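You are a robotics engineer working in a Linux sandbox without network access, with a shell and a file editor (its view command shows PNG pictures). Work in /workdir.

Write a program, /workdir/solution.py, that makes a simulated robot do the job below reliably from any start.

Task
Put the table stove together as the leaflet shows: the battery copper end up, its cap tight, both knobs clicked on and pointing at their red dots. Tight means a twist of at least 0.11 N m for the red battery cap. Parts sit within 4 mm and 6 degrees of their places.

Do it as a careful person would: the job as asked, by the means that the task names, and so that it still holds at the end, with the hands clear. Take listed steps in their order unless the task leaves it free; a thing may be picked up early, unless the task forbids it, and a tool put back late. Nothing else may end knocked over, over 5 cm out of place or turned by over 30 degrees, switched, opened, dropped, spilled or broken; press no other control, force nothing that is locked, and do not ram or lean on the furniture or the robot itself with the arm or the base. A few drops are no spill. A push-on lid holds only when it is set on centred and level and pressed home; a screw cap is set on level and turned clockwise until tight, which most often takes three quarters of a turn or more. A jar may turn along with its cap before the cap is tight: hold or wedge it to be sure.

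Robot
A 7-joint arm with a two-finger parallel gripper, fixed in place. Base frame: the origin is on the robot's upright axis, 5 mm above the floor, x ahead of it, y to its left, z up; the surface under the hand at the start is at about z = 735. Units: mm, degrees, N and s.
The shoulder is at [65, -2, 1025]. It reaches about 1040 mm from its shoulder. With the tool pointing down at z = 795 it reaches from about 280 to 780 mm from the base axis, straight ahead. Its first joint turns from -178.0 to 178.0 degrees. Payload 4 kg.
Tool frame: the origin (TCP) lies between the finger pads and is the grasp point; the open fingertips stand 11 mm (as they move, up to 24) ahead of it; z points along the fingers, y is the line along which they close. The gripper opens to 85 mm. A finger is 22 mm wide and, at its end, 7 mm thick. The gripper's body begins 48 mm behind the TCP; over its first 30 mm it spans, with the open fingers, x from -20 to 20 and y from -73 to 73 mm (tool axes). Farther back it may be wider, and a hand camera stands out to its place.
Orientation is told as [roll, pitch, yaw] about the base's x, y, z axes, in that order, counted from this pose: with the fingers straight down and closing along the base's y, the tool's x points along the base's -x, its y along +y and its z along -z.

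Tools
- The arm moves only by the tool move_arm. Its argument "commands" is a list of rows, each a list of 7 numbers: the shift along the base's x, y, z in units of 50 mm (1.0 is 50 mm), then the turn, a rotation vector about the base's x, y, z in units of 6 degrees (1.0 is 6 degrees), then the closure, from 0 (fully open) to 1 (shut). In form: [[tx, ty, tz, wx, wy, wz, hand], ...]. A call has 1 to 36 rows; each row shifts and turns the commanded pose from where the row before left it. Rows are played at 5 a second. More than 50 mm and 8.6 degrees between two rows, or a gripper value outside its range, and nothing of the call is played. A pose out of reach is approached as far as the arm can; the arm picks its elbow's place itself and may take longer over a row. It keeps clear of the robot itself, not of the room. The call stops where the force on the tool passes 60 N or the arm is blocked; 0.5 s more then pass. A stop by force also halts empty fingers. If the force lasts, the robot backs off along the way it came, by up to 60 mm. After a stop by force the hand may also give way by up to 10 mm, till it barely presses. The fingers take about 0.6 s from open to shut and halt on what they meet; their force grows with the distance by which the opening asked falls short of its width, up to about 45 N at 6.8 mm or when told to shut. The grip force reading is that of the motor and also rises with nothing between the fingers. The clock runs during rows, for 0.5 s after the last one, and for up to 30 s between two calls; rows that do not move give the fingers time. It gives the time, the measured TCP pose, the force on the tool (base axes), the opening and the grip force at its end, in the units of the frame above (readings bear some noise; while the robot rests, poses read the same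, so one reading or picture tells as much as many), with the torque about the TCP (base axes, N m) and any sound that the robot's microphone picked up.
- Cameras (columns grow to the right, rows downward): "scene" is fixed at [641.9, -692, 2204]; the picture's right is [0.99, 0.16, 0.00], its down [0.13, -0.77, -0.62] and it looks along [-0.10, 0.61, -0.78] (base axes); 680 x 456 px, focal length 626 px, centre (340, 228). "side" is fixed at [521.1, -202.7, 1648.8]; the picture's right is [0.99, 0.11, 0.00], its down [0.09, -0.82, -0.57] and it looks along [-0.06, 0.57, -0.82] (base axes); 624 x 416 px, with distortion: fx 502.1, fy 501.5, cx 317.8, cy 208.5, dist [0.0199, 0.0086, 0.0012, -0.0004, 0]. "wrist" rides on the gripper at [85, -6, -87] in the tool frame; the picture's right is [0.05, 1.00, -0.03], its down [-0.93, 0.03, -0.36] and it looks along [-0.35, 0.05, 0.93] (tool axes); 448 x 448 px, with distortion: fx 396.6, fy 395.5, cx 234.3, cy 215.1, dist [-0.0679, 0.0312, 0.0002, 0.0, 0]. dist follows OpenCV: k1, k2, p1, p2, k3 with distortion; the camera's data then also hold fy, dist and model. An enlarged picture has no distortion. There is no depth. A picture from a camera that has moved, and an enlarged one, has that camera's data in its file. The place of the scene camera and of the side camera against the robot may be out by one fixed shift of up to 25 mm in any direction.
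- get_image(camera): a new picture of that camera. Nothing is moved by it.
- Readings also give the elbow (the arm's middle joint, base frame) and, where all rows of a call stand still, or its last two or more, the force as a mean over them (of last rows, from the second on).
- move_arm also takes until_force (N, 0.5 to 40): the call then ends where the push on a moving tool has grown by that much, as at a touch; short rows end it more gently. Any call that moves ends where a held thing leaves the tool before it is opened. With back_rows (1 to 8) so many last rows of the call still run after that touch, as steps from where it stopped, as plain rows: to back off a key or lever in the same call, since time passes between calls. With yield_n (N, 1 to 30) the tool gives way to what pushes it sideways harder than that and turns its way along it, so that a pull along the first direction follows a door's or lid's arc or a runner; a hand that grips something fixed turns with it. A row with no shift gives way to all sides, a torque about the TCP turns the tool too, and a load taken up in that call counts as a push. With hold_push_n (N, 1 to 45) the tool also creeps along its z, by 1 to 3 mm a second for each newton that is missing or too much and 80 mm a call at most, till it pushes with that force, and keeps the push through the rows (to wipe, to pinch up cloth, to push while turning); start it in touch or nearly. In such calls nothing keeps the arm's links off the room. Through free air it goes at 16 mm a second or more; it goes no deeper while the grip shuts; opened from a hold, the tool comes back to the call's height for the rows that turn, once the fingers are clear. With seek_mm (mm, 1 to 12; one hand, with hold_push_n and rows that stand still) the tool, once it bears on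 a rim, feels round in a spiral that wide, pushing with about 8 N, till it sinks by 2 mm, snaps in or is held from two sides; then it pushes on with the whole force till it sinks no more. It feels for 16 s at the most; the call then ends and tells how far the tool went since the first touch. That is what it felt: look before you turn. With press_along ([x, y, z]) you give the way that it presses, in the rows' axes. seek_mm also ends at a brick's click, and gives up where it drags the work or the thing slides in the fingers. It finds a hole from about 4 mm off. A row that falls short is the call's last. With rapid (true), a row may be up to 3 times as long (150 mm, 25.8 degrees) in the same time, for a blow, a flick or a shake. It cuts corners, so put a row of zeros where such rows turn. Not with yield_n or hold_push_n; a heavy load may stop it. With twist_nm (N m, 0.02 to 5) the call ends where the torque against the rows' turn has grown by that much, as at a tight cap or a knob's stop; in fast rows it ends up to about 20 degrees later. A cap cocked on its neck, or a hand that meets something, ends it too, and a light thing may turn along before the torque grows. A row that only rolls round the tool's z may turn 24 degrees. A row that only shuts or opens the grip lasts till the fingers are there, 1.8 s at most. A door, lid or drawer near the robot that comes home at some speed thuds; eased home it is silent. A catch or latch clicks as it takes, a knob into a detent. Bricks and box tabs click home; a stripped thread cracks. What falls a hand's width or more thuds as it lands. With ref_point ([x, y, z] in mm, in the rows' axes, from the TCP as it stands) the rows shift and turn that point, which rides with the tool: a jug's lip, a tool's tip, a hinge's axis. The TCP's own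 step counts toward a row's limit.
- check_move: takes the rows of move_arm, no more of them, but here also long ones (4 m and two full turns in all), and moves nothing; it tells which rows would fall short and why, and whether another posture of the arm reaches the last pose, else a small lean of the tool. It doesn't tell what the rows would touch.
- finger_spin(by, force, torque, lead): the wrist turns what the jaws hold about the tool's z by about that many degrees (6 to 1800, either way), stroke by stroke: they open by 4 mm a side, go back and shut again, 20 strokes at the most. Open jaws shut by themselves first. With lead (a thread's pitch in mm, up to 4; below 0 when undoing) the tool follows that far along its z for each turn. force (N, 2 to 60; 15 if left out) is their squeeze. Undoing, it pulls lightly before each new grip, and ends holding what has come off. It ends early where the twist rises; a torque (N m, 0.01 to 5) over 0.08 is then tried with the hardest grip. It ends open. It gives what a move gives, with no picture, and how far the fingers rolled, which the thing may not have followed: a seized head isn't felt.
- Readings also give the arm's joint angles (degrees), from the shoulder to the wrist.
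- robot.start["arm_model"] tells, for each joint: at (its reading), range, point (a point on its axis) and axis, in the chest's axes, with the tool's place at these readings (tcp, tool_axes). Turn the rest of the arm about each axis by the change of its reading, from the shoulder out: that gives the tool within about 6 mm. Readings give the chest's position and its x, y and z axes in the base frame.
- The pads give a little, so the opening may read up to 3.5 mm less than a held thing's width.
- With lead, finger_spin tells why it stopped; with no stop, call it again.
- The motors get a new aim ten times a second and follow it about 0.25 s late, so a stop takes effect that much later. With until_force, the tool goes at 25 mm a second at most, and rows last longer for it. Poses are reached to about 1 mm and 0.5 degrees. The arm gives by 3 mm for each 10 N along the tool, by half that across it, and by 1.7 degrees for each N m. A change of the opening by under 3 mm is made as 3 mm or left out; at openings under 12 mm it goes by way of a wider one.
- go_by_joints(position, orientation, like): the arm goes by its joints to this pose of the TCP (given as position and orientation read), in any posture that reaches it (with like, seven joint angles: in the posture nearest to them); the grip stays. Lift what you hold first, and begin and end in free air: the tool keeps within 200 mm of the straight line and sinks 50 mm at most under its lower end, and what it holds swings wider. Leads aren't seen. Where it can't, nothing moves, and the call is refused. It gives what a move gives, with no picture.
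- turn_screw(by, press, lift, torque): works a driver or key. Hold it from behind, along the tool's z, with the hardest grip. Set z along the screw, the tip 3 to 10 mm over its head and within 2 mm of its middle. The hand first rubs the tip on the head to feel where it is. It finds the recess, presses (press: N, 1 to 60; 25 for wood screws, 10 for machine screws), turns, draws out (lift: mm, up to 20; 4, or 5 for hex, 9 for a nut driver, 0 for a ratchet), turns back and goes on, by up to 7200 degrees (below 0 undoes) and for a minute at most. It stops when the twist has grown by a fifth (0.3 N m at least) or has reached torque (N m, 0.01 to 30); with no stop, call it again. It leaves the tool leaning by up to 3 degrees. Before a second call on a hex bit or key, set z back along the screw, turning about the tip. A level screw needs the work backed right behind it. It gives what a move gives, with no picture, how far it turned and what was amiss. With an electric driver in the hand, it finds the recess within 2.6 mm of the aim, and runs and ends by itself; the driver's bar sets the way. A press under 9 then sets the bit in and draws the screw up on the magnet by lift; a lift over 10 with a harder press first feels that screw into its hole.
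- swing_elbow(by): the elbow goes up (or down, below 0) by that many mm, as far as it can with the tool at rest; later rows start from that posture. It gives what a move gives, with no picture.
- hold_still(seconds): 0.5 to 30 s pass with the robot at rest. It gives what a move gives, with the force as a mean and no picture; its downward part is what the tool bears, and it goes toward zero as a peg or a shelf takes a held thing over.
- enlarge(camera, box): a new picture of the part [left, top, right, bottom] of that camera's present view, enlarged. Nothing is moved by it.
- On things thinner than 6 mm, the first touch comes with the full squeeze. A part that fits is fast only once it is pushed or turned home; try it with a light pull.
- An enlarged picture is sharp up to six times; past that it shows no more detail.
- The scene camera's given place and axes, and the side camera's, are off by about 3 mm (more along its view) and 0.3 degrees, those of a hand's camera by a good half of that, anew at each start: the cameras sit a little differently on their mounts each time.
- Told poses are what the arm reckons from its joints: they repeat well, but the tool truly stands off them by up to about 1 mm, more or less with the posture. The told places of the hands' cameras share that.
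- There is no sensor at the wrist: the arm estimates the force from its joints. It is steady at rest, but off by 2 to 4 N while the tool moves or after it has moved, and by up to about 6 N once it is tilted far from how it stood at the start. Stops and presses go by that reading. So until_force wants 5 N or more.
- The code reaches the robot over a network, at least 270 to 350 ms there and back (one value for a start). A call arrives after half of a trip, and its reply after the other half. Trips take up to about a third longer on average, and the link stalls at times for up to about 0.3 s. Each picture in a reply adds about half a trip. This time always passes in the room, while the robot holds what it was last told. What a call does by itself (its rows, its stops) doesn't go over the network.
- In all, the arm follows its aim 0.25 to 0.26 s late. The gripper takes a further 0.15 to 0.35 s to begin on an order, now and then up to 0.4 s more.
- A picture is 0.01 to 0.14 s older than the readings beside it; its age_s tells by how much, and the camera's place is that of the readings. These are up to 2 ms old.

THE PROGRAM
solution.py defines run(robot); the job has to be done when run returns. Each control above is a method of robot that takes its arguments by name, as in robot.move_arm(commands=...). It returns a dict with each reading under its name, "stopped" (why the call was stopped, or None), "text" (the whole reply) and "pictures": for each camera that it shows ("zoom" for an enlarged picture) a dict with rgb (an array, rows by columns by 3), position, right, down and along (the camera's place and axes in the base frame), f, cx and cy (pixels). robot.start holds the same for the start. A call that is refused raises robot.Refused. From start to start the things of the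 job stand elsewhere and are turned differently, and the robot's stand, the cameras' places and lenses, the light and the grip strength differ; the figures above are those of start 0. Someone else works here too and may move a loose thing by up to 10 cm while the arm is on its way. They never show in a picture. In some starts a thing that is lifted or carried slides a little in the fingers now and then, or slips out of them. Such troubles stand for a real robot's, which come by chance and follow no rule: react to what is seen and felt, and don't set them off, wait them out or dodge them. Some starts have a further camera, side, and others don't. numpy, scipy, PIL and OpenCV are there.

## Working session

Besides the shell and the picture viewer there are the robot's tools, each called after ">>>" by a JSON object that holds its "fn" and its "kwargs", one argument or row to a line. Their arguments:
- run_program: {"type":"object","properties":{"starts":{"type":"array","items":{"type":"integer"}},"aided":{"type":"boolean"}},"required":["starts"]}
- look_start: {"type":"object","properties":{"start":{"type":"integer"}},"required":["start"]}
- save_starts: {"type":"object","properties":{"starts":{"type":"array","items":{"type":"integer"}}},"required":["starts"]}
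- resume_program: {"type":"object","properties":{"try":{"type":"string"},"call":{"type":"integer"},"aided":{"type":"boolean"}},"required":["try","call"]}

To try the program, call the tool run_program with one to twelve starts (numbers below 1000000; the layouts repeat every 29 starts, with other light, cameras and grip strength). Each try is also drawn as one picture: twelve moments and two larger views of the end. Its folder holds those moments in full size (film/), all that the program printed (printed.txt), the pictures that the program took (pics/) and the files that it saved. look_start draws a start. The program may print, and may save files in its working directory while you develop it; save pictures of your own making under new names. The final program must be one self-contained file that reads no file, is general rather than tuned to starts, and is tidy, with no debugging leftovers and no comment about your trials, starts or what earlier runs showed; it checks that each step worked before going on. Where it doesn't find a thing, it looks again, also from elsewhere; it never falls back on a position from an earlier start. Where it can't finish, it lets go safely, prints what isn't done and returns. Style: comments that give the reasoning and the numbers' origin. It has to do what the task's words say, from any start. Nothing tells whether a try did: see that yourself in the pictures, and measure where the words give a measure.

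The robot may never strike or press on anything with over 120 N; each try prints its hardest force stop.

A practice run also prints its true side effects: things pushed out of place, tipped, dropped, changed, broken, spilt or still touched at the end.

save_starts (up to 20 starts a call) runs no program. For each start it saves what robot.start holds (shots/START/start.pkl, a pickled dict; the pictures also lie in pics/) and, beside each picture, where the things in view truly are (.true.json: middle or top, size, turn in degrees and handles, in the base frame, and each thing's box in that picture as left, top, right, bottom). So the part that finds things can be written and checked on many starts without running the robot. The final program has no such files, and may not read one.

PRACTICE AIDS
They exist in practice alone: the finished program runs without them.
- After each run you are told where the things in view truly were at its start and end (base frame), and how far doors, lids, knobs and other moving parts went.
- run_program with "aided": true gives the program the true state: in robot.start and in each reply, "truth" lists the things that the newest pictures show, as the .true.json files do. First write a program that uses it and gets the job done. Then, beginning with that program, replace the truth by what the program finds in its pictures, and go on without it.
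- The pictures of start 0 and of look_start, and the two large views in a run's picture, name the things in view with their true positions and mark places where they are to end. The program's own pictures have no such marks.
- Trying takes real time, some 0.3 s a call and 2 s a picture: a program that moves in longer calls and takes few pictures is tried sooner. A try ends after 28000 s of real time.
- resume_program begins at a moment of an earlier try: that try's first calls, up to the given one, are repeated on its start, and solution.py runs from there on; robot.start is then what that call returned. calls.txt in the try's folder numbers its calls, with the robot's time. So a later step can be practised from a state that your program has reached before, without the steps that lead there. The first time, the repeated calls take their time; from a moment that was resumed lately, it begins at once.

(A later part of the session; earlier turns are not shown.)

```bash
cd /workdir/dev && cat p4_vision.py p5_arm.py
```

```text
# ---------------------------------------------------------------- seeing
# Things are found by sliding their projected edges and colours over a picture,
# and measured by fitting those edges to the picture's own.

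BINS = 8            # edge directions told apart in a search
SEARCH_GRAIN = 0.8  # mm per pixel in a search: 16 pixels across the battery, the thinnest part
CELL = 32           # one projection serves this many pixels each way before perspective spoils it


def camera_pose(picture):
    u, _, vt = np.linalg.svd(np.column_stack([picture["right"], picture["down"], picture["along"]]))
    pose = shift(picture["position"])
    pose[:3, :3] = u @ vt
    return pose


def joined(tiles):
    """One picture from overlapping enlargements that were taken from the same pose."""
    f = tiles[0]["f"]
    lefts = np.array([(-tile["cx"] / tile["f"], -tile["cy"] / tile["f"]) for tile in tiles]) * f
    corners = lefts - lefts.min(0)
    size = (corners.max(0) + len(tiles[0]["rgb"])).astype(int)
    rgb = np.zeros((size[1], size[0], 3), np.uint8)
    for tile, corner in zip(tiles, corners):
        zoom = f / tile["f"]
        placing = np.c_[zoom * np.eye(2), corner + (zoom - 1) / 2]
        cv2.warpAffine(tile["rgb"], placing, tuple(size), rgb, cv2.INTER_LINEAR, cv2.BORDER_TRANSPARENT)
    return {**tiles[-1], "rgb": rgb, "f": f, "cx": -lefts[:, 0].min(), "cy": -lefts[:, 1].min()}


def colour_classes(rgb):
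    """Degrees of DARK, BRASS, RED and GREY. Ratios of channels outlast shadows and colour casts."""
    r, g, b = np.moveaxis(rgb.astype(np.float32), -1, 0)
    brightest = np.maximum(np.maximum(r, g), b)
    red = ramp((r - g) / (r + 8), 0.36, 0.5)
    brass = ramp((np.minimum(r, g) - b) / (g + 8), 0.22, 0.38) * (1 - red)
    plain = 1 - np.maximum(red, brass)
    return np.stack([ramp(brightest, 115, 80) * plain, brass, red, ramp(brightest, 35, 65) * plain])


def gradients(rgb):
    """The picture's slopes per channel, and the least slope that stands out of its grain."""
    smooth = cv2.GaussianBlur(rgb.astype(np.float32), (0, 0), 0.9)
    gx, gy = cv2.Sobel(smooth, -1, 1, 0) / 8, cv2.Sobel(smooth, -1, 0, 1) / 8
    return gx, gy, max(0.8, 1.5 * float(np.median(np.sqrt((gx ** 2 + gy ** 2).sum(-1)))))


class View:
    """An undistorted picture with its camera's pose; hand is what of the robot may be in it."""

    def __init__(self, rgb, pose, f, centre, hand):
        self.rgb, self.pose, self.f, self.centre, self.hand = rgb, pose, f, np.asarray(centre), hand
        self.eye = origin(pose)
        self.size = np.array(rgb.shape[1::-1])
        self.gx, self.gy, self.grain = gradients(rgb)
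        self._reduced = {}

    def project(self, points):
        local = (points - self.eye) @ self.pose[:3, :3]
        return local[..., :2] / np.maximum(local[..., 2:], 1) * self.f + self.centre

    def depth(self, point):
        return (point - self.eye) @ axis_of(self.pose)

    def ray(self, pixels):
        flat = (np.asarray(pixels) - self.centre) / self.f
        return unit(flat @ self.pose[:3, :2].T + axis_of(self.pose))

    def on_level(self, pixel, z):
        ray = self.ray(pixel)
        return self.eye + ray * (z - self.eye[2]) / min(ray[2], -0.2)

    def shows(self, points, blockers=()):
        pixels = self.project(points)
        shown = ((pixels > 2) & (pixels < self.size - 3)).all(1)
        for thing in (*self.hand, *blockers):
            shown &= ~thing.hides(self.eye, points)
        return shown

    def colours_at(self, points):
        column, row = np.clip(np.round(self.project(points)), 0, self.size - 1).astype(int).T
        return self.rgb[row, column]

    def reduced(self, depth):
        """This view at the search's grain for things that far away."""
        width = int(self.size[0] * min(1, depth / self.f / SEARCH_GRAIN)) // 16 * 16 + 16
        if width not in self._reduced:
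            factor = width / self.size[0]
            rgb = cv2.resize(self.rgb, None, fx=factor, fy=factor, interpolation=cv2.INTER_AREA)
            self._reduced[width] = View(rgb, self.pose, self.f * factor, (self.centre + 0.5) * factor - 0.5, self.hand)
        return self._reduced[width]

    def evidence(self):
        """For each edge direction, then each colour: every CELL-wide window of its map, by centre pixel."""
        xx, yy, xy = ((a * b).sum(-1) for a, b in ((self.gx, self.gx), (self.gy, self.gy), (self.gx, self.gy)))
        slope = np.sqrt(xx + yy)
        # Only ridges count, so that a strong edge is no broader than a faint one.
        strength = ramp(slope, self.grain, 3 * self.grain) * (slope > 0.7 * cv2.dilate(slope, np.ones((3, 3))))
        doubled = np.arctan2(2 * xy, xx - yy)
        maps = [strength * ramp(np.cos(doubled - 2 * np.pi * k / BINS), 0.5, 0.9) for k in range(BINS)]
        maps = [cv2.GaussianBlur(cv2.dilate(m, np.ones((3, 3))), (0, 0), 0.8) for m in maps]
        maps = (np.concatenate([maps, colour_classes(self.rgb)]) * 255).astype(np.uint8)
        maps = np.pad(maps, ((0, 0), (3 * CELL, 3 * CELL), (3 * CELL, 3 * CELL)))
        return sliding_window_view(maps, (2 * CELL, 2 * CELL), (1, 2))[..., ::2, ::2]

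    def support(self, layers, pixels):
        """The mean evidence for features at these pixels, for every second shift up to CELL each way."""
        column, row = np.clip(np.round(pixels) + 2 * CELL, 0, self.size + 4 * CELL).astype(int).T
        return self.evidence[layers, row, column].sum(0, dtype=np.uint16) / (255 * len(pixels))

    def edges_across(self, pixels, normals, reach, keep=7):
        """The picture's edges that cross each normal squarely: offsets in pixels, and strengths."""
        steps = np.arange(-int(reach) - 4, int(reach) + 5)
        tangents = normals[:, ::-1] * [1, -1]
        gx = gy = 0
        for aside in (-1.5, 0, 1.5):
            where = ((pixels + aside * tangents)[:, None] + steps[:, None] * normals[:, None]).astype(np.float32)
            gx = gx + cv2.remap(self.gx, where, None, cv2.INTER_CUBIC) / 3
            gy = gy + cv2.remap(self.gy, where, None, cv2.INTER_CUBIC) / 3
        across, along = (norm(gx * d[:, None, :1] + gy * d[:, None, 1:], axis=2) for d in (normals, tangents))
        before, here, after = across[:, :-2], across[:, 1:-1], across[:, 2:]
        offsets = steps[1:-1] + np.clip((before - after) / np.minimum(2 * (before + after - 2 * here), -1e-6), -1, 1)
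        strengths = ((here > before) & (here >= after)) * ramp(along[:, 1:-1] / (here + 1e-6), 0.55, 0.3)
        strengths *= 0.8 * ramp(here, 0.8 * self.grain, 2 * self.grain) + 0.2 * ramp(here, self.grain, 8 * self.grain)
        best = np.argsort(-strengths / (1 + abs(offsets) / len(steps)), axis=1)[:, :keep]
        return np.take_along_axis(offsets, best, 1), np.take_along_axis(strengths, best, 1)


def edge_equations(view, thing, blockers, reach):
    """How each shown edge point moves across its edge as the thing shifts and turns, and the
    picture's edges near it; lengths in mm at the thing's distance. Also the share that shows."""
    step = np.clip(thing.shape.extent / 14, 0.5, 3.0)
    points, tangents = thing.shape.edges(apply(inverse(thing.pose), view.eye), step)
    points, tangents = apply(thing.pose, points), tangents @ thing.pose[:3, :3].T
    shown = view.shows(points, blockers)
    if shown.sum() < 12:
        return None
    points, tangents = points[shown], tangents[shown]
    pixels = view.project(points)
    normals = unit(view.project(points + 0.01 * tangents) - pixels)[:, ::-1] * [1, -1]
    per_mm = view.f / view.depth(thing.middle)
    shifts = np.stack([((view.project(points + 0.01 * d) - pixels) * normals).sum(1) for d in (X, Y, Z)], 1)
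    shifts /= 0.01 * per_mm
    offsets, strengths = view.edges_across(pixels, normals, reach * per_mm)
    slopes = np.c_[shifts, np.radians(np.cross(points - thing.middle, shifts))]
    return slopes, offsets / per_mm, strengths, shown.mean()


def fit(view, thing, mm, degrees, blockers=(), frame=np.eye(4)):
    """The thing, moved by about mm and degrees (numbers, or one per axis of the frame) onto its edges.

    Chamfers and shadows put like edges a millimetre apart, so each round tries
    many starting points at once in the linearised problem and keeps the best."""
    spread = np.r_[np.broadcast_to(mm, 3), np.broadcast_to(degrees, 3)].astype(float)
    axes = np.kron(np.eye(2), frame[:3, :3])
    prior = axes @ np.diag(spread ** -2) @ axes.T
    sharp = 0.1 + 0.6 * view.depth(thing.middle) / view.f
    doubt = min(3.0, spread[:3].max() + np.radians(spread[3:].max()) * thing.shape.extent / 3)
    random, moved = np.random.default_rng(0), np.zeros(6)
    for scatter, starts in ((doubt, 32), (doubt / 2, 24), (0.6, 24), (0.3, 8), (0, 1)):
        equations = edge_equations(view, thing, blockers, 2.5 * scatter + 3 * sharp)
        if equations is None:
            return Thing(thing.shape, thing.pose, 0.0, 0.0)
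        slopes, offsets, strengths, seen = equations
        count = len(slopes)
        # Starts are drawn so that each moves the edges by about scatter, within the prior.
        stiffness = np.linalg.cholesky(4 * slopes.T @ slopes / count / (scatter + 1e-3) ** 2 + prior)
        trials = random.standard_normal((starts, 6)) @ np.linalg.inv(stiffness)
        trials[0] = 0
        for width in np.geomspace(sharp + scatter / 2, sharp, 6):
            misses = offsets - (trials @ slopes.T)[..., None]
            votes = strengths * np.maximum(1 - (misses / (2.5 * width)) ** 2, 0) ** 2
            chosen = votes.argmax(2)[..., None]
            votes, misses = (np.take_along_axis(a, chosen, 2)[..., 0] for a in (votes, misses))
            # Neighbouring points err together: a whole outline counts as some 100 measurements.
            weighted = (votes * 100 * seen / count / width ** 2)[:, None] * slopes.T
            pull = weighted @ misses[..., None] - ((moved + trials) @ prior)[..., None]
            trials = trials + np.linalg.solve(weighted @ slopes + prior, pull)[..., 0]
        best = np.argmax(votes.mean(1) - 0.004 * (((moved + trials) @ axes / spread) ** 2).sum(1))
        thing = thing.moved(shift(trials[best, :3]) @ turn(trials[best, 3:], thing.middle))
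        moved += trials[best]
    return Thing(thing.shape, thing.pose, votes[best].mean(), seen, colour_match(view, thing, blockers), count)


def colour_match(view, thing, blockers):
    spots = apply(thing.pose, thing.shape.spots)
    shown = view.shows(spots, (thing, *blockers))
    if not shown.any():
        return 1.0
    classes = colour_classes(view.colours_at(spots[shown]))
    return float(ramp(classes[thing.shape.colours[shown], np.arange(shown.sum())].mean(), 0.3, 0.85))


def attitudes(shape, tilts):
    """Orientations at these tilts, so dense that no edge is more than about 3 mm from the nearest."""
    pitch = np.clip(np.degrees(6 / shape.extent), 6, 20)
    spins = np.arange(0, shape.period or 1, pitch)
    result = []
    for tilt in tilts:
        sides = max(1, int(round(360 * np.sin(np.radians(tilt)) / max(pitch, 12))))
        for side in np.radians(np.arange(sides) * 360 / sides):
            result += [turn(tilt * np.array([np.cos(side), np.sin(side), 0])) @ turn(Z * s) for s in spins]
    return result


def proposals(view, shape, level, tilts):
    """Rough poses of the shape resting at that height, the likeliest first."""
    small = view.reduced(view.depth(view.on_level(view.size / 2, level)))
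    cells = [np.array(c) for c in itertools.product(*(range(CELL, n + CELL - 8, 2 * CELL) for n in small.size))]
    found = []
    for number, attitude in enumerate(attitudes(shape, tilts)):
        sample = Thing(shape, attitude @ shift(-shape.middle))
        z, worthwhile = level - sample.foot, []
        for cell in cells:
            pose = shift(small.on_level(cell, z)) @ sample.pose
            points, tangents, spots, colours = shape.aspect(apply(inverse(pose), small.eye))
            colour = small.support(BINS + colours, small.project(apply(pose, spots)))
            if colour.max() < 0.2:
                continue
            pixels = small.project(apply(pose, points))
            dx, dy = (small.project(apply(pose, points + 0.1 * tangents)) - pixels).T
            edges = small.support(np.round(np.arctan2(dx, -dy) / np.pi * BINS).astype(int) % BINS, pixels)
            score = edges * colour
            row, column = np.unravel_index(score.argmax(), score.shape)
            if score[row, column] > 0.06:
                worthwhile.append(cell)
            if score[row, column] > 0.25:
                place = small.on_level(cell + 2 * np.array([column, row]) - CELL, z)
                found.append(Thing(shape, shift(place) @ sample.pose, score[row, column]))
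        # Where the first attitude finds next to nothing, no other will find the thing.
        if number == 0:
            cells = worthwhile
    return sorted(found, key=lambda thing: -thing.quality)


def search(view, shape, level, tilts, allowed=lambda thing: True, blockers=(), places=4):
    """Fitted poses at the likeliest places, the best first. Three attitudes are tried at each."""
    groups = []
    for rough in proposals(view, shape, level, tilts)[:3000]:
        group = next((g for g in groups if norm(g[0].middle - rough.middle) < shape.extent), None)
        if group is None and len(groups) < places and allowed(rough):
            groups.append([rough])
        elif group and len(group) < 3 and rough.quality > 0.8 * group[0].quality \
                and all(norm(rough.pose[:3, :3] - other.pose[:3, :3]) > 0.4 for other in group):
            group.append(rough)
    found = [max((fit(view, rough, (4, 4, 7), 10, blockers) for rough in group), key=standing) for group in groups]
    return sorted(filter(allowed, found), key=standing, reverse=True)


def standing(thing):
    """Rank among rival fits: a part of a thing proves less than the whole, and most lie level."""
    return thing.quality * thing.coloured * ramp(thing.seen, 0.1, 0.8) - 0.03 * ramp(tilt_of(thing.pose), 0, 30)


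def explained(thing):
    """Rank among attitudes of one thing. A plain face fits a detailed one too, but explains fewer of its edges."""
    return thing.points * (standing(thing) - 0.4)


# ---------------------------------------------------------------- the arm

DOWN = np.diag([-1.0, 1, -1, 1])    # the tool's axes at orientation [0, 0, 0]
ROW_MM, ROW_DEGREES = 45.0, 8.0     # just inside what move_arm allows for a row
TOUCH = 7.0                         # N; the force reading wanders by up to 4 N in motion


class Trouble(Exception):
    """Something went wrong that a fresh look and another attempt may mend."""


class Arm:
    """Moves the tool by poses, and takes pictures with the wrist camera."""

    def __init__(self, robot):
        self.robot = robot
        self.read(robot.start)
        self.opening = FULL_GAP
        self.heard = ""
        model, wrist = robot.start["arm_model"], robot.start["pictures"]["wrist"]
        joints = np.array([*model["point"], model["tcp"]])
        self.shoulder = robot.start["chest position"] + joints[0] * [1, 1, 0]
        self.upper_arm, self.forearm, self.hand_length = norm(np.diff(joints[1::2], axis=0), axis=1)
        self.span = self.upper_arm + self.forearm - 6   # keeps the elbow bent by 15 degrees
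        self.mount = inverse(self.pose) @ camera_pose(wrist)
        self.f, self.centre = wrist["f"], np.array([wrist["cx"], wrist["cy"]])
        self.frame = len(wrist["rgb"])

    def read(self, reply):
        self.pose = shift(reply["position"])
        self.pose[:3, :3] = Rotation.from_euler("xyz", reply["orientation"], degrees=True).as_matrix()
        self.pose = self.pose @ DOWN
        self.gap, self.joints = reply["finger_gap"], reply["joint angles"]

    def call(self, control, **arguments):
        try:
            reply = getattr(self.robot, control)(**arguments)
        except self.robot.Refused as refusal:
            raise Trouble(f"{control} was refused ({refusal})") from None
        if "position" in reply:
            self.read(reply)
        self.heard += f" {reply.get('heard', '')}"
        return reply

    def posture(self, pose):
        """With the elbow up: the wrist as seen from the shoulder, and the last two joints' angles."""
        wrist = origin(pose) - self.hand_length * axis_of(pose) - self.shoulder
        length = min(norm(wrist), self.span)
        ahead = unit(wrist)
        cosine = min((self.forearm ** 2 + length ** 2 - self.upper_arm ** 2) / (2 * self.forearm * length), 1)
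        forearm = cosine * ahead - np.sqrt(max(1 - cosine ** 2, 0)) * unit(Z - ahead[2] * ahead)
        x, y, z = forearm @ pose[:3, :3]
        return wrist, heading((z, np.hypot(x, y))), heading((x, y))

    def strain(self, pose):
        """0 for an easy pose, about 1 near a limit of the arm, infinite beyond it."""
        wrist, bend, roll = self.posture(pose)
        # The joints end at 117 and 175 degrees; a straight wrist is singular; the pedestal is in the way within 230 mm.
        margins = np.array([(self.span - norm(wrist)) / 12, (norm(wrist[:2]) - 230) / 60,
                            (113 - bend) / 10, (bend - 12) / 15, (168 - abs(roll)) / 20])
        return np.inf if margins.min() < 0 else float((ramp(margins, 1, 0) ** 2).sum())

    def drawn_in(self, pose):
        """The pose, shifted towards the shoulder as far as the arm's length demands."""
        wrist = self.posture(pose)[0]
        excess = norm(wrist[:2]) - np.sqrt(self.span ** 2 - wrist[2] ** 2)
        return shift(-max(excess, 0) * unit(wrist * [1, 1, 0])) @ pose

    def way(self, start, goal, step=ROW_MM):
        """Poses a row apart on the straight way. The hand rolls round the side that the last joint allows."""
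        offset = origin(goal) - origin(start)
        lean = turn_vector(swing(axis_of(start), axis_of(goal)))

        def poses(roll):
            count = int(max(norm(offset) / step, np.hypot(norm(lean), roll) / ROW_DEGREES)) + 1
            return [shift(s * offset) @ turn(s * lean, origin(start)) @ start @ turn(s * roll * Z)
                    for s in np.linspace(0, 1, count + 1)]

        short = turn_vector(inverse(turn(lean) @ start) @ goal)[2]
        last_joint = np.unwrap([self.posture(pose)[2] for pose in poses(short)], period=360)
        return poses(short + 360 * round(last_joint[-1] / 360))[1:]

    def move(self, *goals, step=ROW_MM, pause=1, **options):
        """Through the goals in straight legs, then some still rows to settle. Ends at any stop."""
        path = [self.pose]
        for goal in goals:
            path += self.way(path[-1], goal, step)
        path += path[-1:] * pause
        rows = [[*(origin(b) - origin(a)) / 50, *turn_vector(b @ inverse(a)) / 6, 1 - self.opening / FULL_GAP]
                for a, b in itertools.pairwise(path)]
        for first in range(0, len(rows), 36):
            reply = self.call("move_arm", commands=np.array(rows[first:first + 36]).tolist(), **options)
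            if reply["stopped"]:
                break
        return reply

    def go(self, *goals, **options):
        """A move through free air, which nothing should stop."""
        # After a press the commanded pose lies deeper than the tool, so the next move ends short.
        for legs in (goals, goals[-1:]):
            if stopped := self.move(*legs, **options)["stopped"]:
                raise Trouble(f"the arm {stopped}")
            if norm(origin(self.pose) - origin(goals[-1])) < 8:
                return
        raise Trouble("the arm can't reach its goal")

    def travel(self, goal, outline, ceiling):
        """Up, across and down, with the outline (tool frame) above the ceiling on the way across."""
        across = [self.drawn_in(shift(Z * max(0, ceiling - apply(pose, outline)[:, 2].min())) @ pose)
                  for pose in (self.pose, *self.way(self.pose, goal, ROW_MM - 5))]
        self.go(*across, goal)
        # Left alone the elbow drifts sideways, which posture() doesn't reckon with.
        if abs(self.joints[2]) > 30:
            self.call("swing_elbow", by=300)

    def set_opening(self, opening):
        self.opening = float(np.clip(opening, 0, FULL_GAP))
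        return self.move()

    def picture(self, corner, side):
        box = [int(v) for v in (*corner, *np.add(corner, side))]
        return self.call("enlarge", camera="wrist", box=box)["pictures"]["zoom"]

    def view(self, picture):
        fingers = Thing(finger_shape(round(self.gap)), self.pose)
        centre = np.array([picture["cx"], picture["cy"]]) - 0.5     # told from the corner of the first pixel
        return View(picture["rgb"], camera_pose(picture), picture["f"], centre, [fingers])

    def look(self, points, margin):
        """The view from here, enlarged so that it just holds the points with a margin in mm."""
        local = apply(inverse(self.pose @ self.mount), points)
        pixels = local[:, :2] / local[:, 2:] * self.f + self.centre
        low, high = np.clip([pixels.min(0), pixels.max(0)], 0, self.frame)
        side = int(np.clip((high - low).max() + 2 * margin * self.f / local[:, 2].mean(), self.frame / 6, self.frame))
        return self.view(self.picture(np.clip((low + high - side) // 2, 0, self.frame - side), side))

    def panorama(self):
        """The whole view from here at twice the sharpness, joined from four quarters."""
        side = self.frame // 2 + 8
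        corners = itertools.product((0, self.frame - side), repeat=2)
        return self.view(joined([self.picture(corner, side) for corner in corners]))

    def aimed(self, point, distance, attitude):
        """The tool pose with that attitude whose camera looks at the point from that far."""
        camera = attitude @ self.mount
        return shift(point - distance * axis_of(camera) - origin(camera)) @ attitude
```

```bash
cd /workdir/dev && cat p6_bench.py p7_grip.py
```

```text
# ---------------------------------------------------------------- the table

PROVEN = 0.42       # fits to the real thing stand at 0.5 to 1, chance fits under 0.4
LEANING = (0, 14, 28)   # a part that lies on the edge of a draining board leans by up to 35 degrees
TOPPLED = {"knob": (127, 180), "battery": (90, 180), "battery cap": (90, 180), "pot stand": (110, 180)}


class Table:
    """Knows what is where on the table, and finds out by looking."""

    def __init__(self, arm):
        self.arm = arm
        self.level, self.scale, self.kit = 735.0, 1.0, catalogue(1.0)   # nominal until the stove is measured
        self.stove, self.doubted = None, True
        self.loose, self.fitted, self.bumps = [], [], []
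        self.held = None    # the part in the hand, in the tool's frame
        # The scene camera is trained on the work, which tells on which side of the robot it is.
        scene = camera_pose(arm.robot.start["pictures"]["scene"])
        aim = origin(scene) + axis_of(scene) * (self.level - origin(scene)[2]) / axis_of(scene)[2]
        self.bearing = heading(aim - arm.shoulder)
        self.sweeps = 0

    def at(self, seat):
        """The thing as it is when in that seat."""
        return Thing(self.kit[seat.name], self.stove @ shift(self.scale * np.array([seat.x, seat.y, seat.z])))

    def things(self):
        return [*map(self.at, BARE_STOVE + self.fitted), *self.loose, *self.bumps]

    def in_front(self, view, thing):
        """The other things that hide some of this one."""
        return [other for other in self.things()
                if not (other.shape is thing.shape and norm(other.middle - thing.middle) < thing.shape.radius + 8)
                and other not in self.bumps and other.hides(view.eye, thing.outline[::5] + 0.5 * Z).any()]

    def crowding(self, pose, gap, but=None):
        """0 where the hand has a centimetre of room, rising to infinite where it would touch."""
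        hand = Thing(hand_shape(round(gap)), pose)
        corners = apply(pose, hand_corners(round(gap)))
        room = min(min(hand.distance(thing.outline[::2]).min(), thing.distance(corners).min())
                   for thing in self.things() if thing is not but)
        return np.inf if room < 1 else 3 * ramp(room, 10, 1) ** 2

    def travel(self, goal):
        """To the goal, just over whatever stands near the way, so that nothing can fall far."""
        outline = hand_corners(round(min(self.arm.opening, self.arm.gap)))
        if self.held:
            outline = np.vstack([outline, self.held.outline])
        way = np.linspace(origin(self.arm.pose), origin(goal), 30)
        # A pot stand, the tallest part, reaches 70 mm over the table on a board and 120 on the stove.
        tops = [self.level + 120] if self.doubted else [self.level + 70] + [
            thing.outline[:, 2].max() for thing in self.things()
            if norm((way - thing.middle)[:, :2], axis=1).min() < thing.shape.extent + 220]
        self.arm.travel(goal, outline, max(tops) + 15)

    def vantages(self, points, distance):
        """Tool poses of one attitude that look at each of the points from above."""
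        sideways = unit(np.cross(np.mean(points, axis=0) - self.arm.shoulder, Z))
        choices = [[self.arm.aimed(point, distance, turn(lean * sideways) @ turn(yaw * Z) @ DOWN) for point in points]
                   for lean in (0, 15, 30, 45) for yaw in range(0, 360, 15)]
        return min(choices, key=lambda poses: max(map(self.awkwardness, poses))
                   + abs(self.arm.posture(poses[0])[2] - self.arm.joints[6]) / 400)

    def awkwardness(self, pose):
        return self.arm.strain(pose) + (angle_between(axis_of(pose), -Z) / 30) ** 2

    def sweep(self):
        """Four overlapping views straight down on the arc of the table that the arm can reach."""
        sides = np.array([-45, -15, 15, 45]) + (0, 15, -15)[self.sweeps % 3]
        self.sweeps += 1
        if wrap(heading(origin(self.arm.pose) - self.arm.shoulder) - self.bearing) > 0:
            sides = sides[::-1]
        camera = shift([620, 0, self.level + 540]) @ turn(90 * Z) @ DOWN
        views = []
        for side in sides:
            around = shift(self.arm.shoulder * [1, 1, 0]) @ turn((self.bearing + side) * Z)
            self.travel(around @ camera @ inverse(self.arm.mount))
            views.append(self.arm.panorama())
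        return views

    def survey(self):
        self.doubted = True
        views = self.sweep()
        self.find_stove(views)
        self.measure_stove()
        self.list_parts(views)
        self.doubted = False

    def landmarks(self):
        """The three seats that show where the stove is: the top of each burner and of the well."""
        tops = [[boss, *(seat for seat in stack if seat in self.fitted)][-1] for boss, _, *stack, _ in BURNERS]
        return [*tops, CAP if CAP in self.fitted else WELL]

    def find_stove(self, views):
        """Takes the pair of burners that lie the right distance apart and have the well beside them."""
        *burners, well = self.landmarks()
        top = self.level + BODY_HEIGHT * self.scale
        sightings = [[thing for view in views for thing in search(view, self.kit[seat.name], top + seat.z, [0])
                      if abs(thing.foot - top - seat.z) < 35] for seat in burners]
        best = 0
        for large, small in itertools.product(*sightings):
            line = origin(small.pose) - origin(large.pose)
            if abs(norm(line[:2]) / (2 * BURNER_X) - 1) > 0.1:
                continue
            middle = (origin(large.pose) + origin(small.pose) - (burners[0].z + burners[1].z) * Z) / 2
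            stove = shift(middle) @ turn(heading(line) * Z) @ shift(-BURNER_Y * Y)
            third = Thing(self.kit[well.name], stove @ shift(self.scale * np.array([well.x, well.y, well.z])))
            proof = standing(large) * standing(small) * max(standing(fit(view, third, 5, 1)) for view in views)
            if proof > best:
                best, self.stove = proof, stove
        if best < 0.35 ** 3:
            raise Trouble("the stove wasn't found")

    def measure_stove(self):
        """Close looks at the landmarks. The arm's own travel between them gives the stove's size."""
        seats = self.landmarks()
        views, marks = [], []
        for seat, pose in zip(seats, self.vantages([self.at(seat).middle for seat in seats], 190)):
            rough = self.at(seat)
            self.travel(pose)
            views.append(self.arm.look(rough.outline, 25))
            marks += search(views[-1], rough.shape, rough.foot, [0], places=2)[:1] or [rough]
        plan = np.array([complex(seat.x, seat.y) for seat in seats])
        for _ in range(3):
            marks = [fit(view, Thing(self.kit[seat.name], shift(origin(mark.pose))), (5, 5, 10), 0.2)
                     for seat, view, mark in zip(seats, views, marks)]
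            top = np.mean([mark.foot - seat.z * self.scale for seat, mark in zip(seats[:2], marks)])
            found = np.array([complex(*view.on_level(view.project(mark.middle), top + seat.z * self.scale
                                                     + mark.shape.middle[2])[:2])
                              for seat, view, mark in zip(seats, views, marks)])
            factor, middle = np.polyfit(plan, found, 1)
            if abs(factor * plan + middle - found).max() > 3 or abs(abs(factor) - 1) > 0.1:
                raise Trouble("the stove isn't where it seemed to be")
            if not self.fitted:
                self.scale, self.kit = abs(factor), catalogue(abs(factor))
        self.stove = shift([middle.real, middle.imag, top]) @ turn(np.angle(factor, deg=True) * Z)
        self.level = top - BODY_HEIGHT * self.scale

    def may_lie(self, thing, slack):
        """Whether a loose part can be there: on the table, a board or the stove, and inside nothing."""
        stove = [self.at(seat) for seat in BARE_STOVE + self.fitted]
        if any(other.shape is thing.shape and norm(thing.middle - other.middle) < 20 for other in stove):
            return False
        apart = min(other.distance(thing.outline[::3]).min() for other in stove)
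        height = thing.foot - self.level
        return min(apart, height) > -slack and min(apart, height - 2 * MAT_HEIGHT) < slack

    def list_parts(self, views):
        """Shares out the sightings, the best first, so that no two parts claim one place."""
        wanted = [seat.name for seat in STEPS if seat not in self.fitted]
        self.loose = []
        for toppled in (False, True):
            sightings = [thing for name in set(wanted) for view in views for thing in search(
                view, self.kit[name], self.level + MAT_HEIGHT / 2,
                (*LEANING, *TOPPLED.get(name, [180])) if toppled else [0],
                lambda thing: thing.foot < self.level + 30 and self.may_lie(thing, 18))]
            for thing in sorted(sightings, key=standing, reverse=True):
                apart = all(norm((thing.middle - other.middle)[:2]) > 0.7 * (thing.shape.radius + other.shape.radius)
                            for other in self.loose)
                if thing.shape.name in wanted and apart and standing(thing) > (0.3 if toppled else PROVEN):
                    wanted.remove(thing.shape.name)
                    self.loose.append(thing)

    def settled(self, view, thing):
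        """A part that is nearly level at the height of the table or of a board is exactly so."""
        if tilt_of(thing.pose) > np.clip(np.degrees(2 / thing.shape.radius), 2, 8):
            return thing
        thing = thing.moved(swing(axis_of(thing.pose), Z, thing.middle))
        rise = min(self.level - thing.foot, self.level + MAT_HEIGHT * self.scale - thing.foot, key=abs)
        sight = thing.middle - view.eye
        return thing.moved(shift(sight * rise / sight[2])) if abs(rise) < 5 else thing

    def inspect(self, name, place):
        """The loose part of that name within some 13 cm of the place, measured from near by; or None."""
        shape = self.kit[name]
        self.travel(self.vantages([place], 270)[0])
        wide = self.arm.look(place[None], 200)
        levels = [self.level + MAT_HEIGHT / 2, origin(self.stove)[2] + 5, origin(self.stove)[2] + 30]
        for level, tilts in itertools.product(levels, (LEANING, TOPPLED.get(name, [180]))):
            roughs = search(wide, shape, level, tilts, lambda thing: self.may_lie(thing, 12), places=3)
            for rough in (rough for rough in roughs if standing(rough) > 0.3):
                near = self.arm.look(rough.outline, 12)
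                found = [thing for tilts in (LEANING, TOPPLED.get(name, [180]))
                         for thing in search(near, shape, rough.foot, tilts, lambda thing: self.may_lie(thing, 8), places=1)]
                best = max([*found, fit(near, rough, (3, 3, 6), 6)], key=explained)
                if standing(best) > PROVEN and self.may_lie(best, 8):
                    return self.settled(near, best)
        return None

    def locate(self, seat):
        """The nearest loose part for the seat. If none is where it was last seen, all is surveyed anew."""
        for _ in range(2):
            leads = [thing for thing in self.loose if thing.shape.name == seat.name]
            for lead in sorted(leads, key=lambda thing: norm(thing.middle - self.at(seat).middle)):
                part = self.inspect(seat.name, lead.middle)
                self.loose.remove(lead)
                if part:
                    self.loose = [thing for thing in self.loose if norm(thing.middle - part.middle) > 12] + [part]
                    return part
            self.survey()
        raise Trouble(f"the {seat.name} wasn't found")


# ---------------------------------------------------------------- choosing a grip

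SIDE_ROOM = 6.0     # between each pad and the part on the way in: twice the error of a close look
TIP_ROOM = 2.2      # under the fingertips


@dataclass(eq=False)
class Grip:
    tool: np.ndarray    # in the part's frame
    width: float
    cost: float = 0.0

    @property
    def opening(self):
        return min(self.width + 2 * SIDE_ROOM, FULL_GAP)

    def too_low(self, pose, floor):
        """By how much the hand lacks room over the floor when the part has that pose."""
        # Shutting brings the fingertips forward, and the pads give by up to 3 mm.
        corners = np.vstack([hand_corners(round(gap)) for gap in (self.width - 3, self.opening)])
        room = np.where(corners[:, 2] > -45, TIP_ROOM, MAT_HEIGHT + 6)
        return (floor + room - apply(pose @ self.tool, corners)[:, 2]).max()


def grips(table, part):
    """Every way in which the arm can take the part as it lies. The hand may lean in the plane of its pads."""
    for hold in holds(part.shape, table.scale):
        for yaw, lean in itertools.product(range(0, 360, hold.period), range(-180, 180, 6)):
            tool = turn(yaw * Z) @ hold.tool @ turn(lean * Y)
            up = (part.pose @ tool)[2, :3]
            if up[2] > -0.45:
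                continue
            # A leaning pad takes the part nearer to its lower corner.
            grip = Grip(tool @ shift([np.clip(14 * up[0], -5, 5), 0, hold.bite - fingertip(hold.width - 3)]), hold.width)
            back = max(0, grip.too_low(part.pose, part.foot) / -up[2])
            if tool[2, 2] < -0.7:   # nor may the tips pass the part's underside, where its seat will be
                back = max(back, grip.too_low(np.eye(4), 0) / -tool[2, 2])
            grip.tool = grip.tool @ shift(-back * Z)
            grip.cost = hold.cost + table.awkwardness(part.pose @ grip.tool) / 2 + abs(lean) / 60 + back / 5
            if back < hold.bite + 1 and grip.cost < np.inf:
                yield grip


def best_transfer(table, part, goals):
    """The grip and goal of least cost that leave the hand room at both ends; or None.

    goals(grip) yields the poses in which the part may end, each with a cost."""
    arm, options = table.arm, []
    for grip in grips(table, part):
        roll = arm.posture(part.pose @ grip.tool)[2]
        for goal, cost in goals(grip):
            rolling = abs(roll - arm.joints[6]) + abs(arm.posture(goal @ grip.tool)[2] - roll)
            options.append((grip.cost + cost + table.awkwardness(goal @ grip.tool) + rolling / 600, grip, goal))
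    at_start = functools.cache(lambda grip: table.crowding(part.pose @ grip.tool, grip.opening, part))
    best, least = None, np.inf
    for cost, grip, goal in sorted(options, key=lambda option: option[0]):
        if cost >= least:
            break
        if cost + at_start(grip) < least:
            # Raised, so that the seat right under the fingertips doesn't count as crowding.
            cost += at_start(grip) + table.crowding(shift(8 * Z) @ goal @ grip.tool, grip.opening, part)
            if cost < least:
                best, least = (grip, goal), cost
    return best
```

```bash
cd /workdir/dev && cat p8_job.py hooks.py show.sh build.sh
```

```text
# ---------------------------------------------------------------- the job

STANDOFF = 45.0     # a last look is taken from here, with the fingers still above every low part
ATTEMPTS = 8        # for one step; turning a part over takes up to two of them
STROKE = 90         # degrees; longer strokes would force the cap sideways by the camera's error
TWIST = 0.4         # N m: the 0.11 asked for, and 0.26 by which the reading can swing with no load


class Fitter:
    """Carries out the leaflet's steps."""

    def __init__(self, robot):
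        self.arm = Arm(robot)
        self.table = Table(self.arm)
        self.grip = None
        self.vacated = []   # parts as they lay before they were taken: places known to bear a part

    def in_seat(self, seat, grip):
        """The poses that fill the seat, if this grip comes at it steeply enough."""
        place = self.table.at(seat)
        if angle_between(axis_of(grip.tool), -Z) < 43:
            for yaw in range(0, 360, place.shape.period or 30):
                yield place.pose @ turn(yaw * Z), 0

    def set_down(self, shape, spot, grip):
        """Poses on the spot, as upright as the hand can manage: from there a part tips onto its base."""
        closing = grip.tool[:3, 1]
        for tilt in (0, -20, 20, -40, 40, -60, 60, -75, 75, -90, 90):
            pose = turn(tilt * closing) @ shift(-shape.middle)
            pose = shift(-Thing(shape, pose).foot * Z) @ pose
            if (pose @ grip.tool)[2, 2] < -0.3 and grip.too_low(pose, 0) < 1:
                for yaw in range(0, 360, 30):
                    yield shift(spot) @ turn(yaw * Z) @ pose, abs(tilt) / 6

    def free_spot(self, part):
        """The roomiest of the level places where a part has lain."""
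        def merit(former):
            room = min(thing.distance(former.middle[None], 150)[0] for thing in self.table.things() if thing is not part)
            return min(room - part.shape.radius, 40) + former.shape.radius - 5 * tilt_of(former.pose)

        former = max([*self.vacated, part] if part.foot < self.table.level + 25 else self.vacated, key=merit)
        return np.array([*former.middle[:2], former.foot])

    def plan(self, part, seat):
        """A grip, a goal, and whether that is the seat. A toppled part is first stood up elsewhere."""
        if transfer := best_transfer(self.table, part, functools.partial(self.in_seat, seat)):
            return *transfer, True
        if transfer := best_transfer(self.table, part, functools.partial(self.set_down, part.shape, self.free_spot(part))):
            return *transfer, False
        self.table.bumps.clear()
        raise Trouble(f"the hand can't get at the {seat.name}")

    def pick(self, part, grip):
        arm, table, name = self.arm, self.table, part.shape.name
        self.grip, arm.opening = grip, grip.opening
        table.travel(part.pose @ grip.tool @ shift(-STANDOFF * Z))
        view = arm.look(part.outline, 8)
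        seen = table.settled(view, fit(view, part, 3, 4, table.in_front(view, part)))
        if seen.seen < 0.25:
            seen = part
        elif seen.quality < 0.6 * part.quality:
            raise Trouble(f"the {name} is no longer where it was")
        pose = seen.pose @ grip.tool
        if arm.move(pose @ shift((10 - STANDOFF) * Z), pose, until_force=TOUCH)["stopped"]:
            if norm(origin(arm.pose) - origin(pose)) > 2:
                table.bumps.append(Thing(footprint_shape(round(arm.gap)), arm.pose))
                raise Trouble(f"the fingers met something beside the {name}")
        arm.set_opening(0)
        if not max(grip.width - 4, 1.5) < arm.gap < grip.width + 3:
            raise Trouble(f"the fingers missed the {name}")
        if arm.move(arm.drawn_in(shift(20 * Z) @ arm.pose), pause=0, until_force=2 * TOUCH)["stopped"]:
            raise Trouble(f"the {name} didn't come up")
        table.loose.remove(part)
        table.bumps.clear()
        table.held = seen.moved(inverse(pose))
        self.vacated.append(seen)

    def see_held(self, view, doubt):
        """Measures the part in the fingers. The pads leave it free only to slide and turn in their plane."""
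        tool, held = self.arm.pose, self.table.held
        tip = fingertip(self.arm.gap) * Z

        def after(slide, lean):
            start = held.moved(tool @ shift(slide) @ turn(lean * Y, tip))
            return fit(view, start, (doubt, 1.5, doubt), (0.1, 2 * doubt, 0.1), frame=tool)

        part = after((0, 0, 0), 0)
        if part.quality < 0.55:
            doubt = 3
            part = max((after((x, 0, z), lean) for x in (-6, 0, 6) for z in (0, 6) for lean in (-15, 0, 15)),
                       key=lambda thing: thing.quality)
        if part.quality < PROVEN or self.arm.gap < 1.5:
            raise Trouble(f"the {held.shape.name} has slipped in the fingers")
        self.table.held = part.moved(inverse(tool))
        return part

    def line_up(self, seat, goal):
        """Brings the held part over its seat. Seen in one picture with its mate, the camera's errors cancel."""
        arm, table = self.arm, self.table
        mate, proof = table.at(seat.mate), 0
        table.travel(shift((seat.entry + STANDOFF) * Z) @ goal @ inverse(table.held.pose))
        for doubt, height in ((2.5, 14), (1.0, 6)):
            view = arm.look(np.vstack([table.held.moved(arm.pose).outline, mate.outline]), 8)
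            part = self.see_held(view, doubt)
            seen = fit(view, mate, (doubt, doubt, 0.4), 0.1, [part, *table.in_front(view, mate)])
            if seen.quality > PROVEN and seen.seen > 0.3 * proof + 0.1:
                mate, proof = seen, seen.seen
            goal = shift((origin(mate.pose) - origin(goal)) * [1, 1, 0]) @ goal
            arm.go(shift((seat.entry + height) * Z) @ goal @ inverse(table.held.pose), until_force=2 * TOUCH)
        if not proof:
            table.doubted = True
            raise Trouble(f"the {seat.mate.name} isn't where it was")
        return goal

    def lower_in(self, seat, goal):
        """Lowers the held part until it bears. If it stops on a rim it is lined up anew, then felt in."""
        arm = self.arm
        for feel in (False, True, True):
            goal = self.line_up(seat, goal)
            pose = goal @ inverse(self.table.held.pose)
            down_to = origin(pose)[2] + seat.proud + 2.5     # half of the shallowest seat's depth
            arm.heard = ""
            arm.move(shift((seat.entry + 3) * Z) @ pose, shift(-4 * Z) @ pose, step=2, until_force=TOUCH)
            if feel and origin(arm.pose)[2] > down_to:
                arm.move(pause=3, hold_push_n=8, seek_mm=4, press_along=[0, 0, -1])
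            if origin(arm.pose)[2] < down_to:
                return goal
            arm.go(shift(STANDOFF * Z) @ arm.pose)
        raise Trouble(f"the {seat.name} doesn't go in")

    def click_on(self):
        """Presses the knob ever harder until it is heard to take."""
        for force in (20, 32, 45, 45, None):
            if "snap" in self.arm.heard or "click" in self.arm.heard:
                return
            if force:
                self.arm.move(pause=7, hold_push_n=force, press_along=[0, 0, -1])
        raise Trouble("the knob didn't click")

    def let_go(self):
        """Opens, draws back, and notes where the part was left."""
        arm, table = self.arm, self.table
        if table.held:
            table.loose.append(table.held.moved(arm.pose))
            table.held = None
        arm.set_opening(max(self.grip.opening, arm.gap + 4))
        arm.go(arm.drawn_in(arm.pose @ shift(-STANDOFF * Z)))

    def see_seated(self, seat, goal, proud=0.0):
        """The part as seen in its seat, or None. The limits keep a millimetre and a degree inside the task's."""
        place = Thing(self.table.kit[seat.name], shift(proud / 2 * Z) @ goal)
        view = self.arm.look(place.outline, 8)
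        # Of the battery only the end shows: too little to tell its lean, which the well limits anyway.
        part = fit(view, place, 3, 0.5 if seat is BATTERY else 3, self.table.in_front(view, place))
        off = part.middle - place.middle
        askew = norm(turn_vector(part.pose @ inverse(goal))) if place.shape.period else tilt_of(part.pose)
        good = part.quality > 0.5 and norm(off[:2]) < 3 and abs(off[2]) < 3 + proud / 2 and askew < 5
        return part if good else None

    def screw_tight(self, cap):
        """Turns the cap in strokes until it stops the hand, or no longer sinks, twice running."""
        arm, table, signs = self.arm, self.table, 0

        def stroke_end(grip):
            if arm.posture(cap.pose @ grip.tool)[2] > STROKE - 160:
                yield cap.pose @ turn(-STROKE * Z), 0

        cap = Thing(cap.shape, shift(origin(cap.pose)))
        self.grip, _ = best_transfer(table, cap, stroke_end) or (None, None)
        if not self.grip:
            raise Trouble("the hand can't turn the battery cap")
        table.travel(cap.pose @ self.grip.tool @ shift(-STANDOFF * Z))
        arm.go(cap.pose @ self.grip.tool, until_force=2 * TOUCH)
        home, stopped = origin(table.at(CAP).pose)[2], None
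        # The thread has just under three turns of 2 mm, so a free stroke sinks the cap by half a millimetre.
        for count in range(22):
            view = arm.look(cap.outline, 6)
            seen = fit(view, cap, 1.5, 0.1)
            if seen.quality < PROVEN:
                break
            resists = stopped or (count and cap.foot - seen.foot < 0.15)
            signs = signs + 1 if resists and seen.foot < home + CAP.proud / 2 else 0
            cap = Thing(cap.shape, shift(origin(seen.pose)))
            arc = [cap.pose @ turn(-angle * Z) @ self.grip.tool for angle in np.linspace(0, STROKE, 13)]
            arm.set_opening(0)
            if signs == 2:
                # A stop makes the hand spring back and ease the cap, so the last turn runs on till the pads slip.
                arm.move(*arc[1:4])
                self.let_go()
                return
            stopped = arm.move(*(shift(-Z) @ pose for pose in arc[1:]), pause=0, twist_nm=TWIST)["stopped"]
            arm.set_opening(self.grip.opening)
            reached = np.argmin([norm(turn_vector(pose @ inverse(arm.pose))) for pose in arc])
            arm.go(*arc[reached::-1])
        raise Trouble("the battery cap doesn't get tight")

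    def set_aside(self, goal):
        """Sets the held part down on the table or a board, whichever it meets first."""
        pose = goal @ inverse(self.table.held.pose)
        self.table.travel(self.arm.drawn_in(shift(25 * Z) @ pose))
        self.arm.move(shift(12 * Z) @ pose, shift(-(MAT_HEIGHT + 5) * Z) @ pose, step=2.5, until_force=TOUCH)
        self.let_go()

    def attempt(self, seat):
        """One go at a step. False if it only got the part ready for the next go."""
        table = self.table
        part = table.locate(seat)
        grip, goal, direct = self.plan(part, seat)
        self.pick(part, grip)
        if not direct:
            self.set_aside(goal)
            return False
        goal = self.lower_in(seat, goal)
        if seat in KNOBS:
            self.click_on()
        self.let_go()
        part = self.see_seated(seat, goal, CAP.proud if seat is CAP else 0)
        if not part:
            raise Trouble(f"the {seat.name} doesn't sit in its place")
        left = table.loose.pop()
        if seat is CAP:
            try:
                self.screw_tight(part)
            except Trouble:
                table.loose.append(left)
                raise
        return True

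    def recover(self):
        """Gets the hand empty and clear after a mishap; a part that is still held is set down."""
        arm, table = self.arm, self.table
        if table.held and arm.set_opening(0)["finger_gap"] > 1.5:
            part, grip = table.held.moved(arm.pose), Grip(inverse(table.held.pose), self.grip.width)
            arm.go(arm.drawn_in(shift(STANDOFF * Z) @ arm.pose))
            goals = [(cost + table.awkwardness(goal @ grip.tool) + table.crowding(goal @ grip.tool, grip.opening), goal)
                     for goal, cost in self.set_down(part.shape, self.free_spot(part), grip)]
            self.set_aside(min([(99, self.vacated[-1].pose), *goals], key=lambda option: option[0])[1])
        elif self.grip:
            self.let_go()

    def do(self, seat):
        for _ in range(ATTEMPTS):
            try:
                if self.table.held:
                    self.recover()
                if self.table.doubted:
                    self.table.survey()
                if self.attempt(seat):
                    self.table.fitted.append(seat)
                    return True
            except Trouble as trouble:
                print(f"{seat.name}: {trouble}")
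                with contextlib.suppress(Trouble):
                    self.recover()
        return False


def run(robot):
    fitter = Fitter(robot)
    for seat in STEPS:
        if not fitter.do(seat):
            break
    undone = [seat.name for seat in STEPS if seat not in fitter.table.fitted]
    print("Not done: " + ", ".join(undone) if undone else "The stove is put together.")


# ======================= DEV HOOKS
import pickle, sys, time, traceback
np.set_printoptions(precision=1, suppress=True, linewidth=200)
_LOG = dict(views=[], fits=[], calls=[]); _S = dict(n=0, truth=[], depth=0, t=0)
_NAME = {'iron pot stand': 'pot stand', 'stove knob': 'knob', 'red battery cap': 'battery cap'}
_call = Arm.call
def _hcall(self, control, **a):
    _S['n'] += 1
    p0 = self.pose
    r = _call(self, control, **a)
    _LOG['calls'].append((_S['n'], control, a, p0, self.pose, self.gap))
    if r.get('truth'): _S['truth'] = r['truth']
    if control != 'enlarge':
        _S['t'] = r.get('time_s', 0)
        extra = {k: v for k, v in r.items() if k not in _KEYS and 'allow' not in k and 'stopped' not in k and k != 'mean force'}
        opts = {k: v for k, v in a.items() if k != 'commands'}
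        print(f"   #{_S['n']} {r.get('time_s')} {control[:6]} n{len(a.get('commands', []))} {opts or ''} p{r.get('position')} o{r.get('orientation')} F{r.get('force')} T{r.get('torque')} g{r.get('finger_gap')}/{r.get('gripper_force')} j{np.round(self.joints).astype(int)[[2, 5, 6]]} {r['stopped'] or ''} {extra or ''}")
    return r
_KEYS = ['stopped', 'text', 'time_s', 'position', 'orientation', 'force', 'torque', 'finger_gap', 'gripper_force', 'joint angles', 'elbow', 'chest position', 'chest axes', 'pictures', 'arm_model', 'truth']
Arm.call = _hcall
_view = Arm.view
def _hview(self, picture):
    v = _view(self, picture); v.no = len(_LOG['views'])
    _LOG['views'].append(dict(png=cv2.imencode('.png', v.rgb)[1], pose=v.pose, f=v.f, centre=v.centre, tool=self.pose, gap=self.gap, call=_S['n'], truth=_S['truth']))
    if globals().get('CAPTRUTH'): print('  cap', [(x['centre'], x['yaw']) for x in _S['truth'] if x['name'] in ('red battery cap', 'table stove')])
    return v
Arm.view = _hview
def _say(tag, view, prior, t):
    tr = [x for x in _S['truth'] if _NAME.get(x['name'], x['name']) == t.shape.name]
    e = ''
    if tr:
        x = min(tr, key=lambda x: norm(t.middle - x['centre'])); e = f"err{t.middle - x['centre']} truetilt {x['tilt']}"
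    d = '' if prior is None else f"d{t.middle - prior.middle} {turn_vector(t.pose @ inverse(prior.pose))}"
    print(f"  v{view.no} {tag} {t.shape.name} q{t.quality:.2f} s{t.seen:.2f} c{t.coloured:.1f} at{t.middle} tilt {tilt_of(t.pose):.1f} {d} {e}")
    _LOG['fits'].append(dict(view=view.no, tag=tag, name=t.shape.name, pose=t.pose, prior=None if prior is None else prior.pose, q=t.quality, h=t.shape.height))
_fit = fit
def fit(view, thing, *a, **k):
    t = _fit(view, thing, *a, **k)
    f = sys._getframe(1)
    while f.f_code.co_name.startswith('<'): f = f.f_back
    if not _S['depth'] and f.f_code.co_name != 'find_stove': _say(f.f_code.co_name, view, thing, t)
    return t
_search = search
def search(view, *a, **k):
    _S['depth'] += 1
    try: found = _search(view, *a, **k)
    finally: _S['depth'] -= 1
    if view.size[0] < 500:
        for t in found[:2]: _say('search', view, None, t)
    return found
def _wrap(cls, name, after=None):
    if not hasattr(cls, name): return
    f = getattr(cls, name)
    def g(self, *a, **k):
        t0 = time.process_time()
        print(f"> {name}", *[getattr(x, 'name', '') for x in a[:1]], f"#{_S['n']}")
        r = f(self, *a, **k)
        if after: after(self, r, time.process_time() - t0, *a)
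        return r
    setattr(cls, name, g)
_wrap(Table, 'find_stove', lambda s, r, t, *a: print('  stove', origin(s.stove), round(heading(s.stove[:, 0]), 1), f'{t:.1f}s'))
_wrap(Table, 'measure_stove', lambda s, r, t, *a: print('  stove', origin(s.stove), round(heading(s.stove[:, 0]), 1), 'scale %.4f level %.1f' % (s.scale, s.level), [x for x in _S['truth'] if x['name'] == 'table stove']))
_wrap(Table, 'list_parts', lambda s, r, t, *a: print(f'  {len(s.loose)} parts {t:.1f}s', [(x.shape.name, x.middle.round().tolist(), round(float(x.quality), 2), round(tilt_of(x.pose))) for x in s.loose]))
_wrap(Fitter, 'plan', lambda s, r, t, part, *a: print(f'  plan {t:.1f}s', r and ('cost %.2f' % r[0].cost, 'width %.1f' % r[0].width, 'lean pick %.0f drop %.0f' % (180 - tilt_of(part.pose @ r[0].tool), 180 - tilt_of(r[1] @ r[0].tool)), origin(r[0].tool))))
for _n in ('do', 'recover', 'set_aside', 'screw_tight'): _wrap(Fitter, _n)
_run = run
def run(robot):
    try:
        globals().get('experiment', _run)(robot)
    except Exception:
        print(traceback.format_exc())
    _LOG['truth'] = _S['truth']; _LOG['truth0'] = robot.start.get('truth')
    pickle.dump(_LOG, open('log.pkl', 'wb'))
    print(' ' * 1500 + '\n', f"END calls {_S['n']} t {_S['t']} cpu {time.process_time():.0f}")
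#!/bin/bash
# show.sh run-glob [grep pattern]
sed -e "s/stopped in row \([0-9]*\): the force on the tool changed.*/STOP\1/" -e "s/{'mean force': \[[^]]*\]}//" -e "s/{'until_force': 7.0}/UF/" -e 's/move_a //' -e 's/, / /g' /workdir/runs/$1/printed.txt | grep -E "${2:-.}" | cut -c1-${3:-170}
#!/bin/bash
# build.sh [final | experiment file]
cd /workdir/dev
cat p[0-9]_*.py > ../solution.py
if [ "$1" != final ]; then cat hooks.py $1 >> ../solution.py; fi
python3 -m py_compile ../solution.py && wc -l ../solution.py
```

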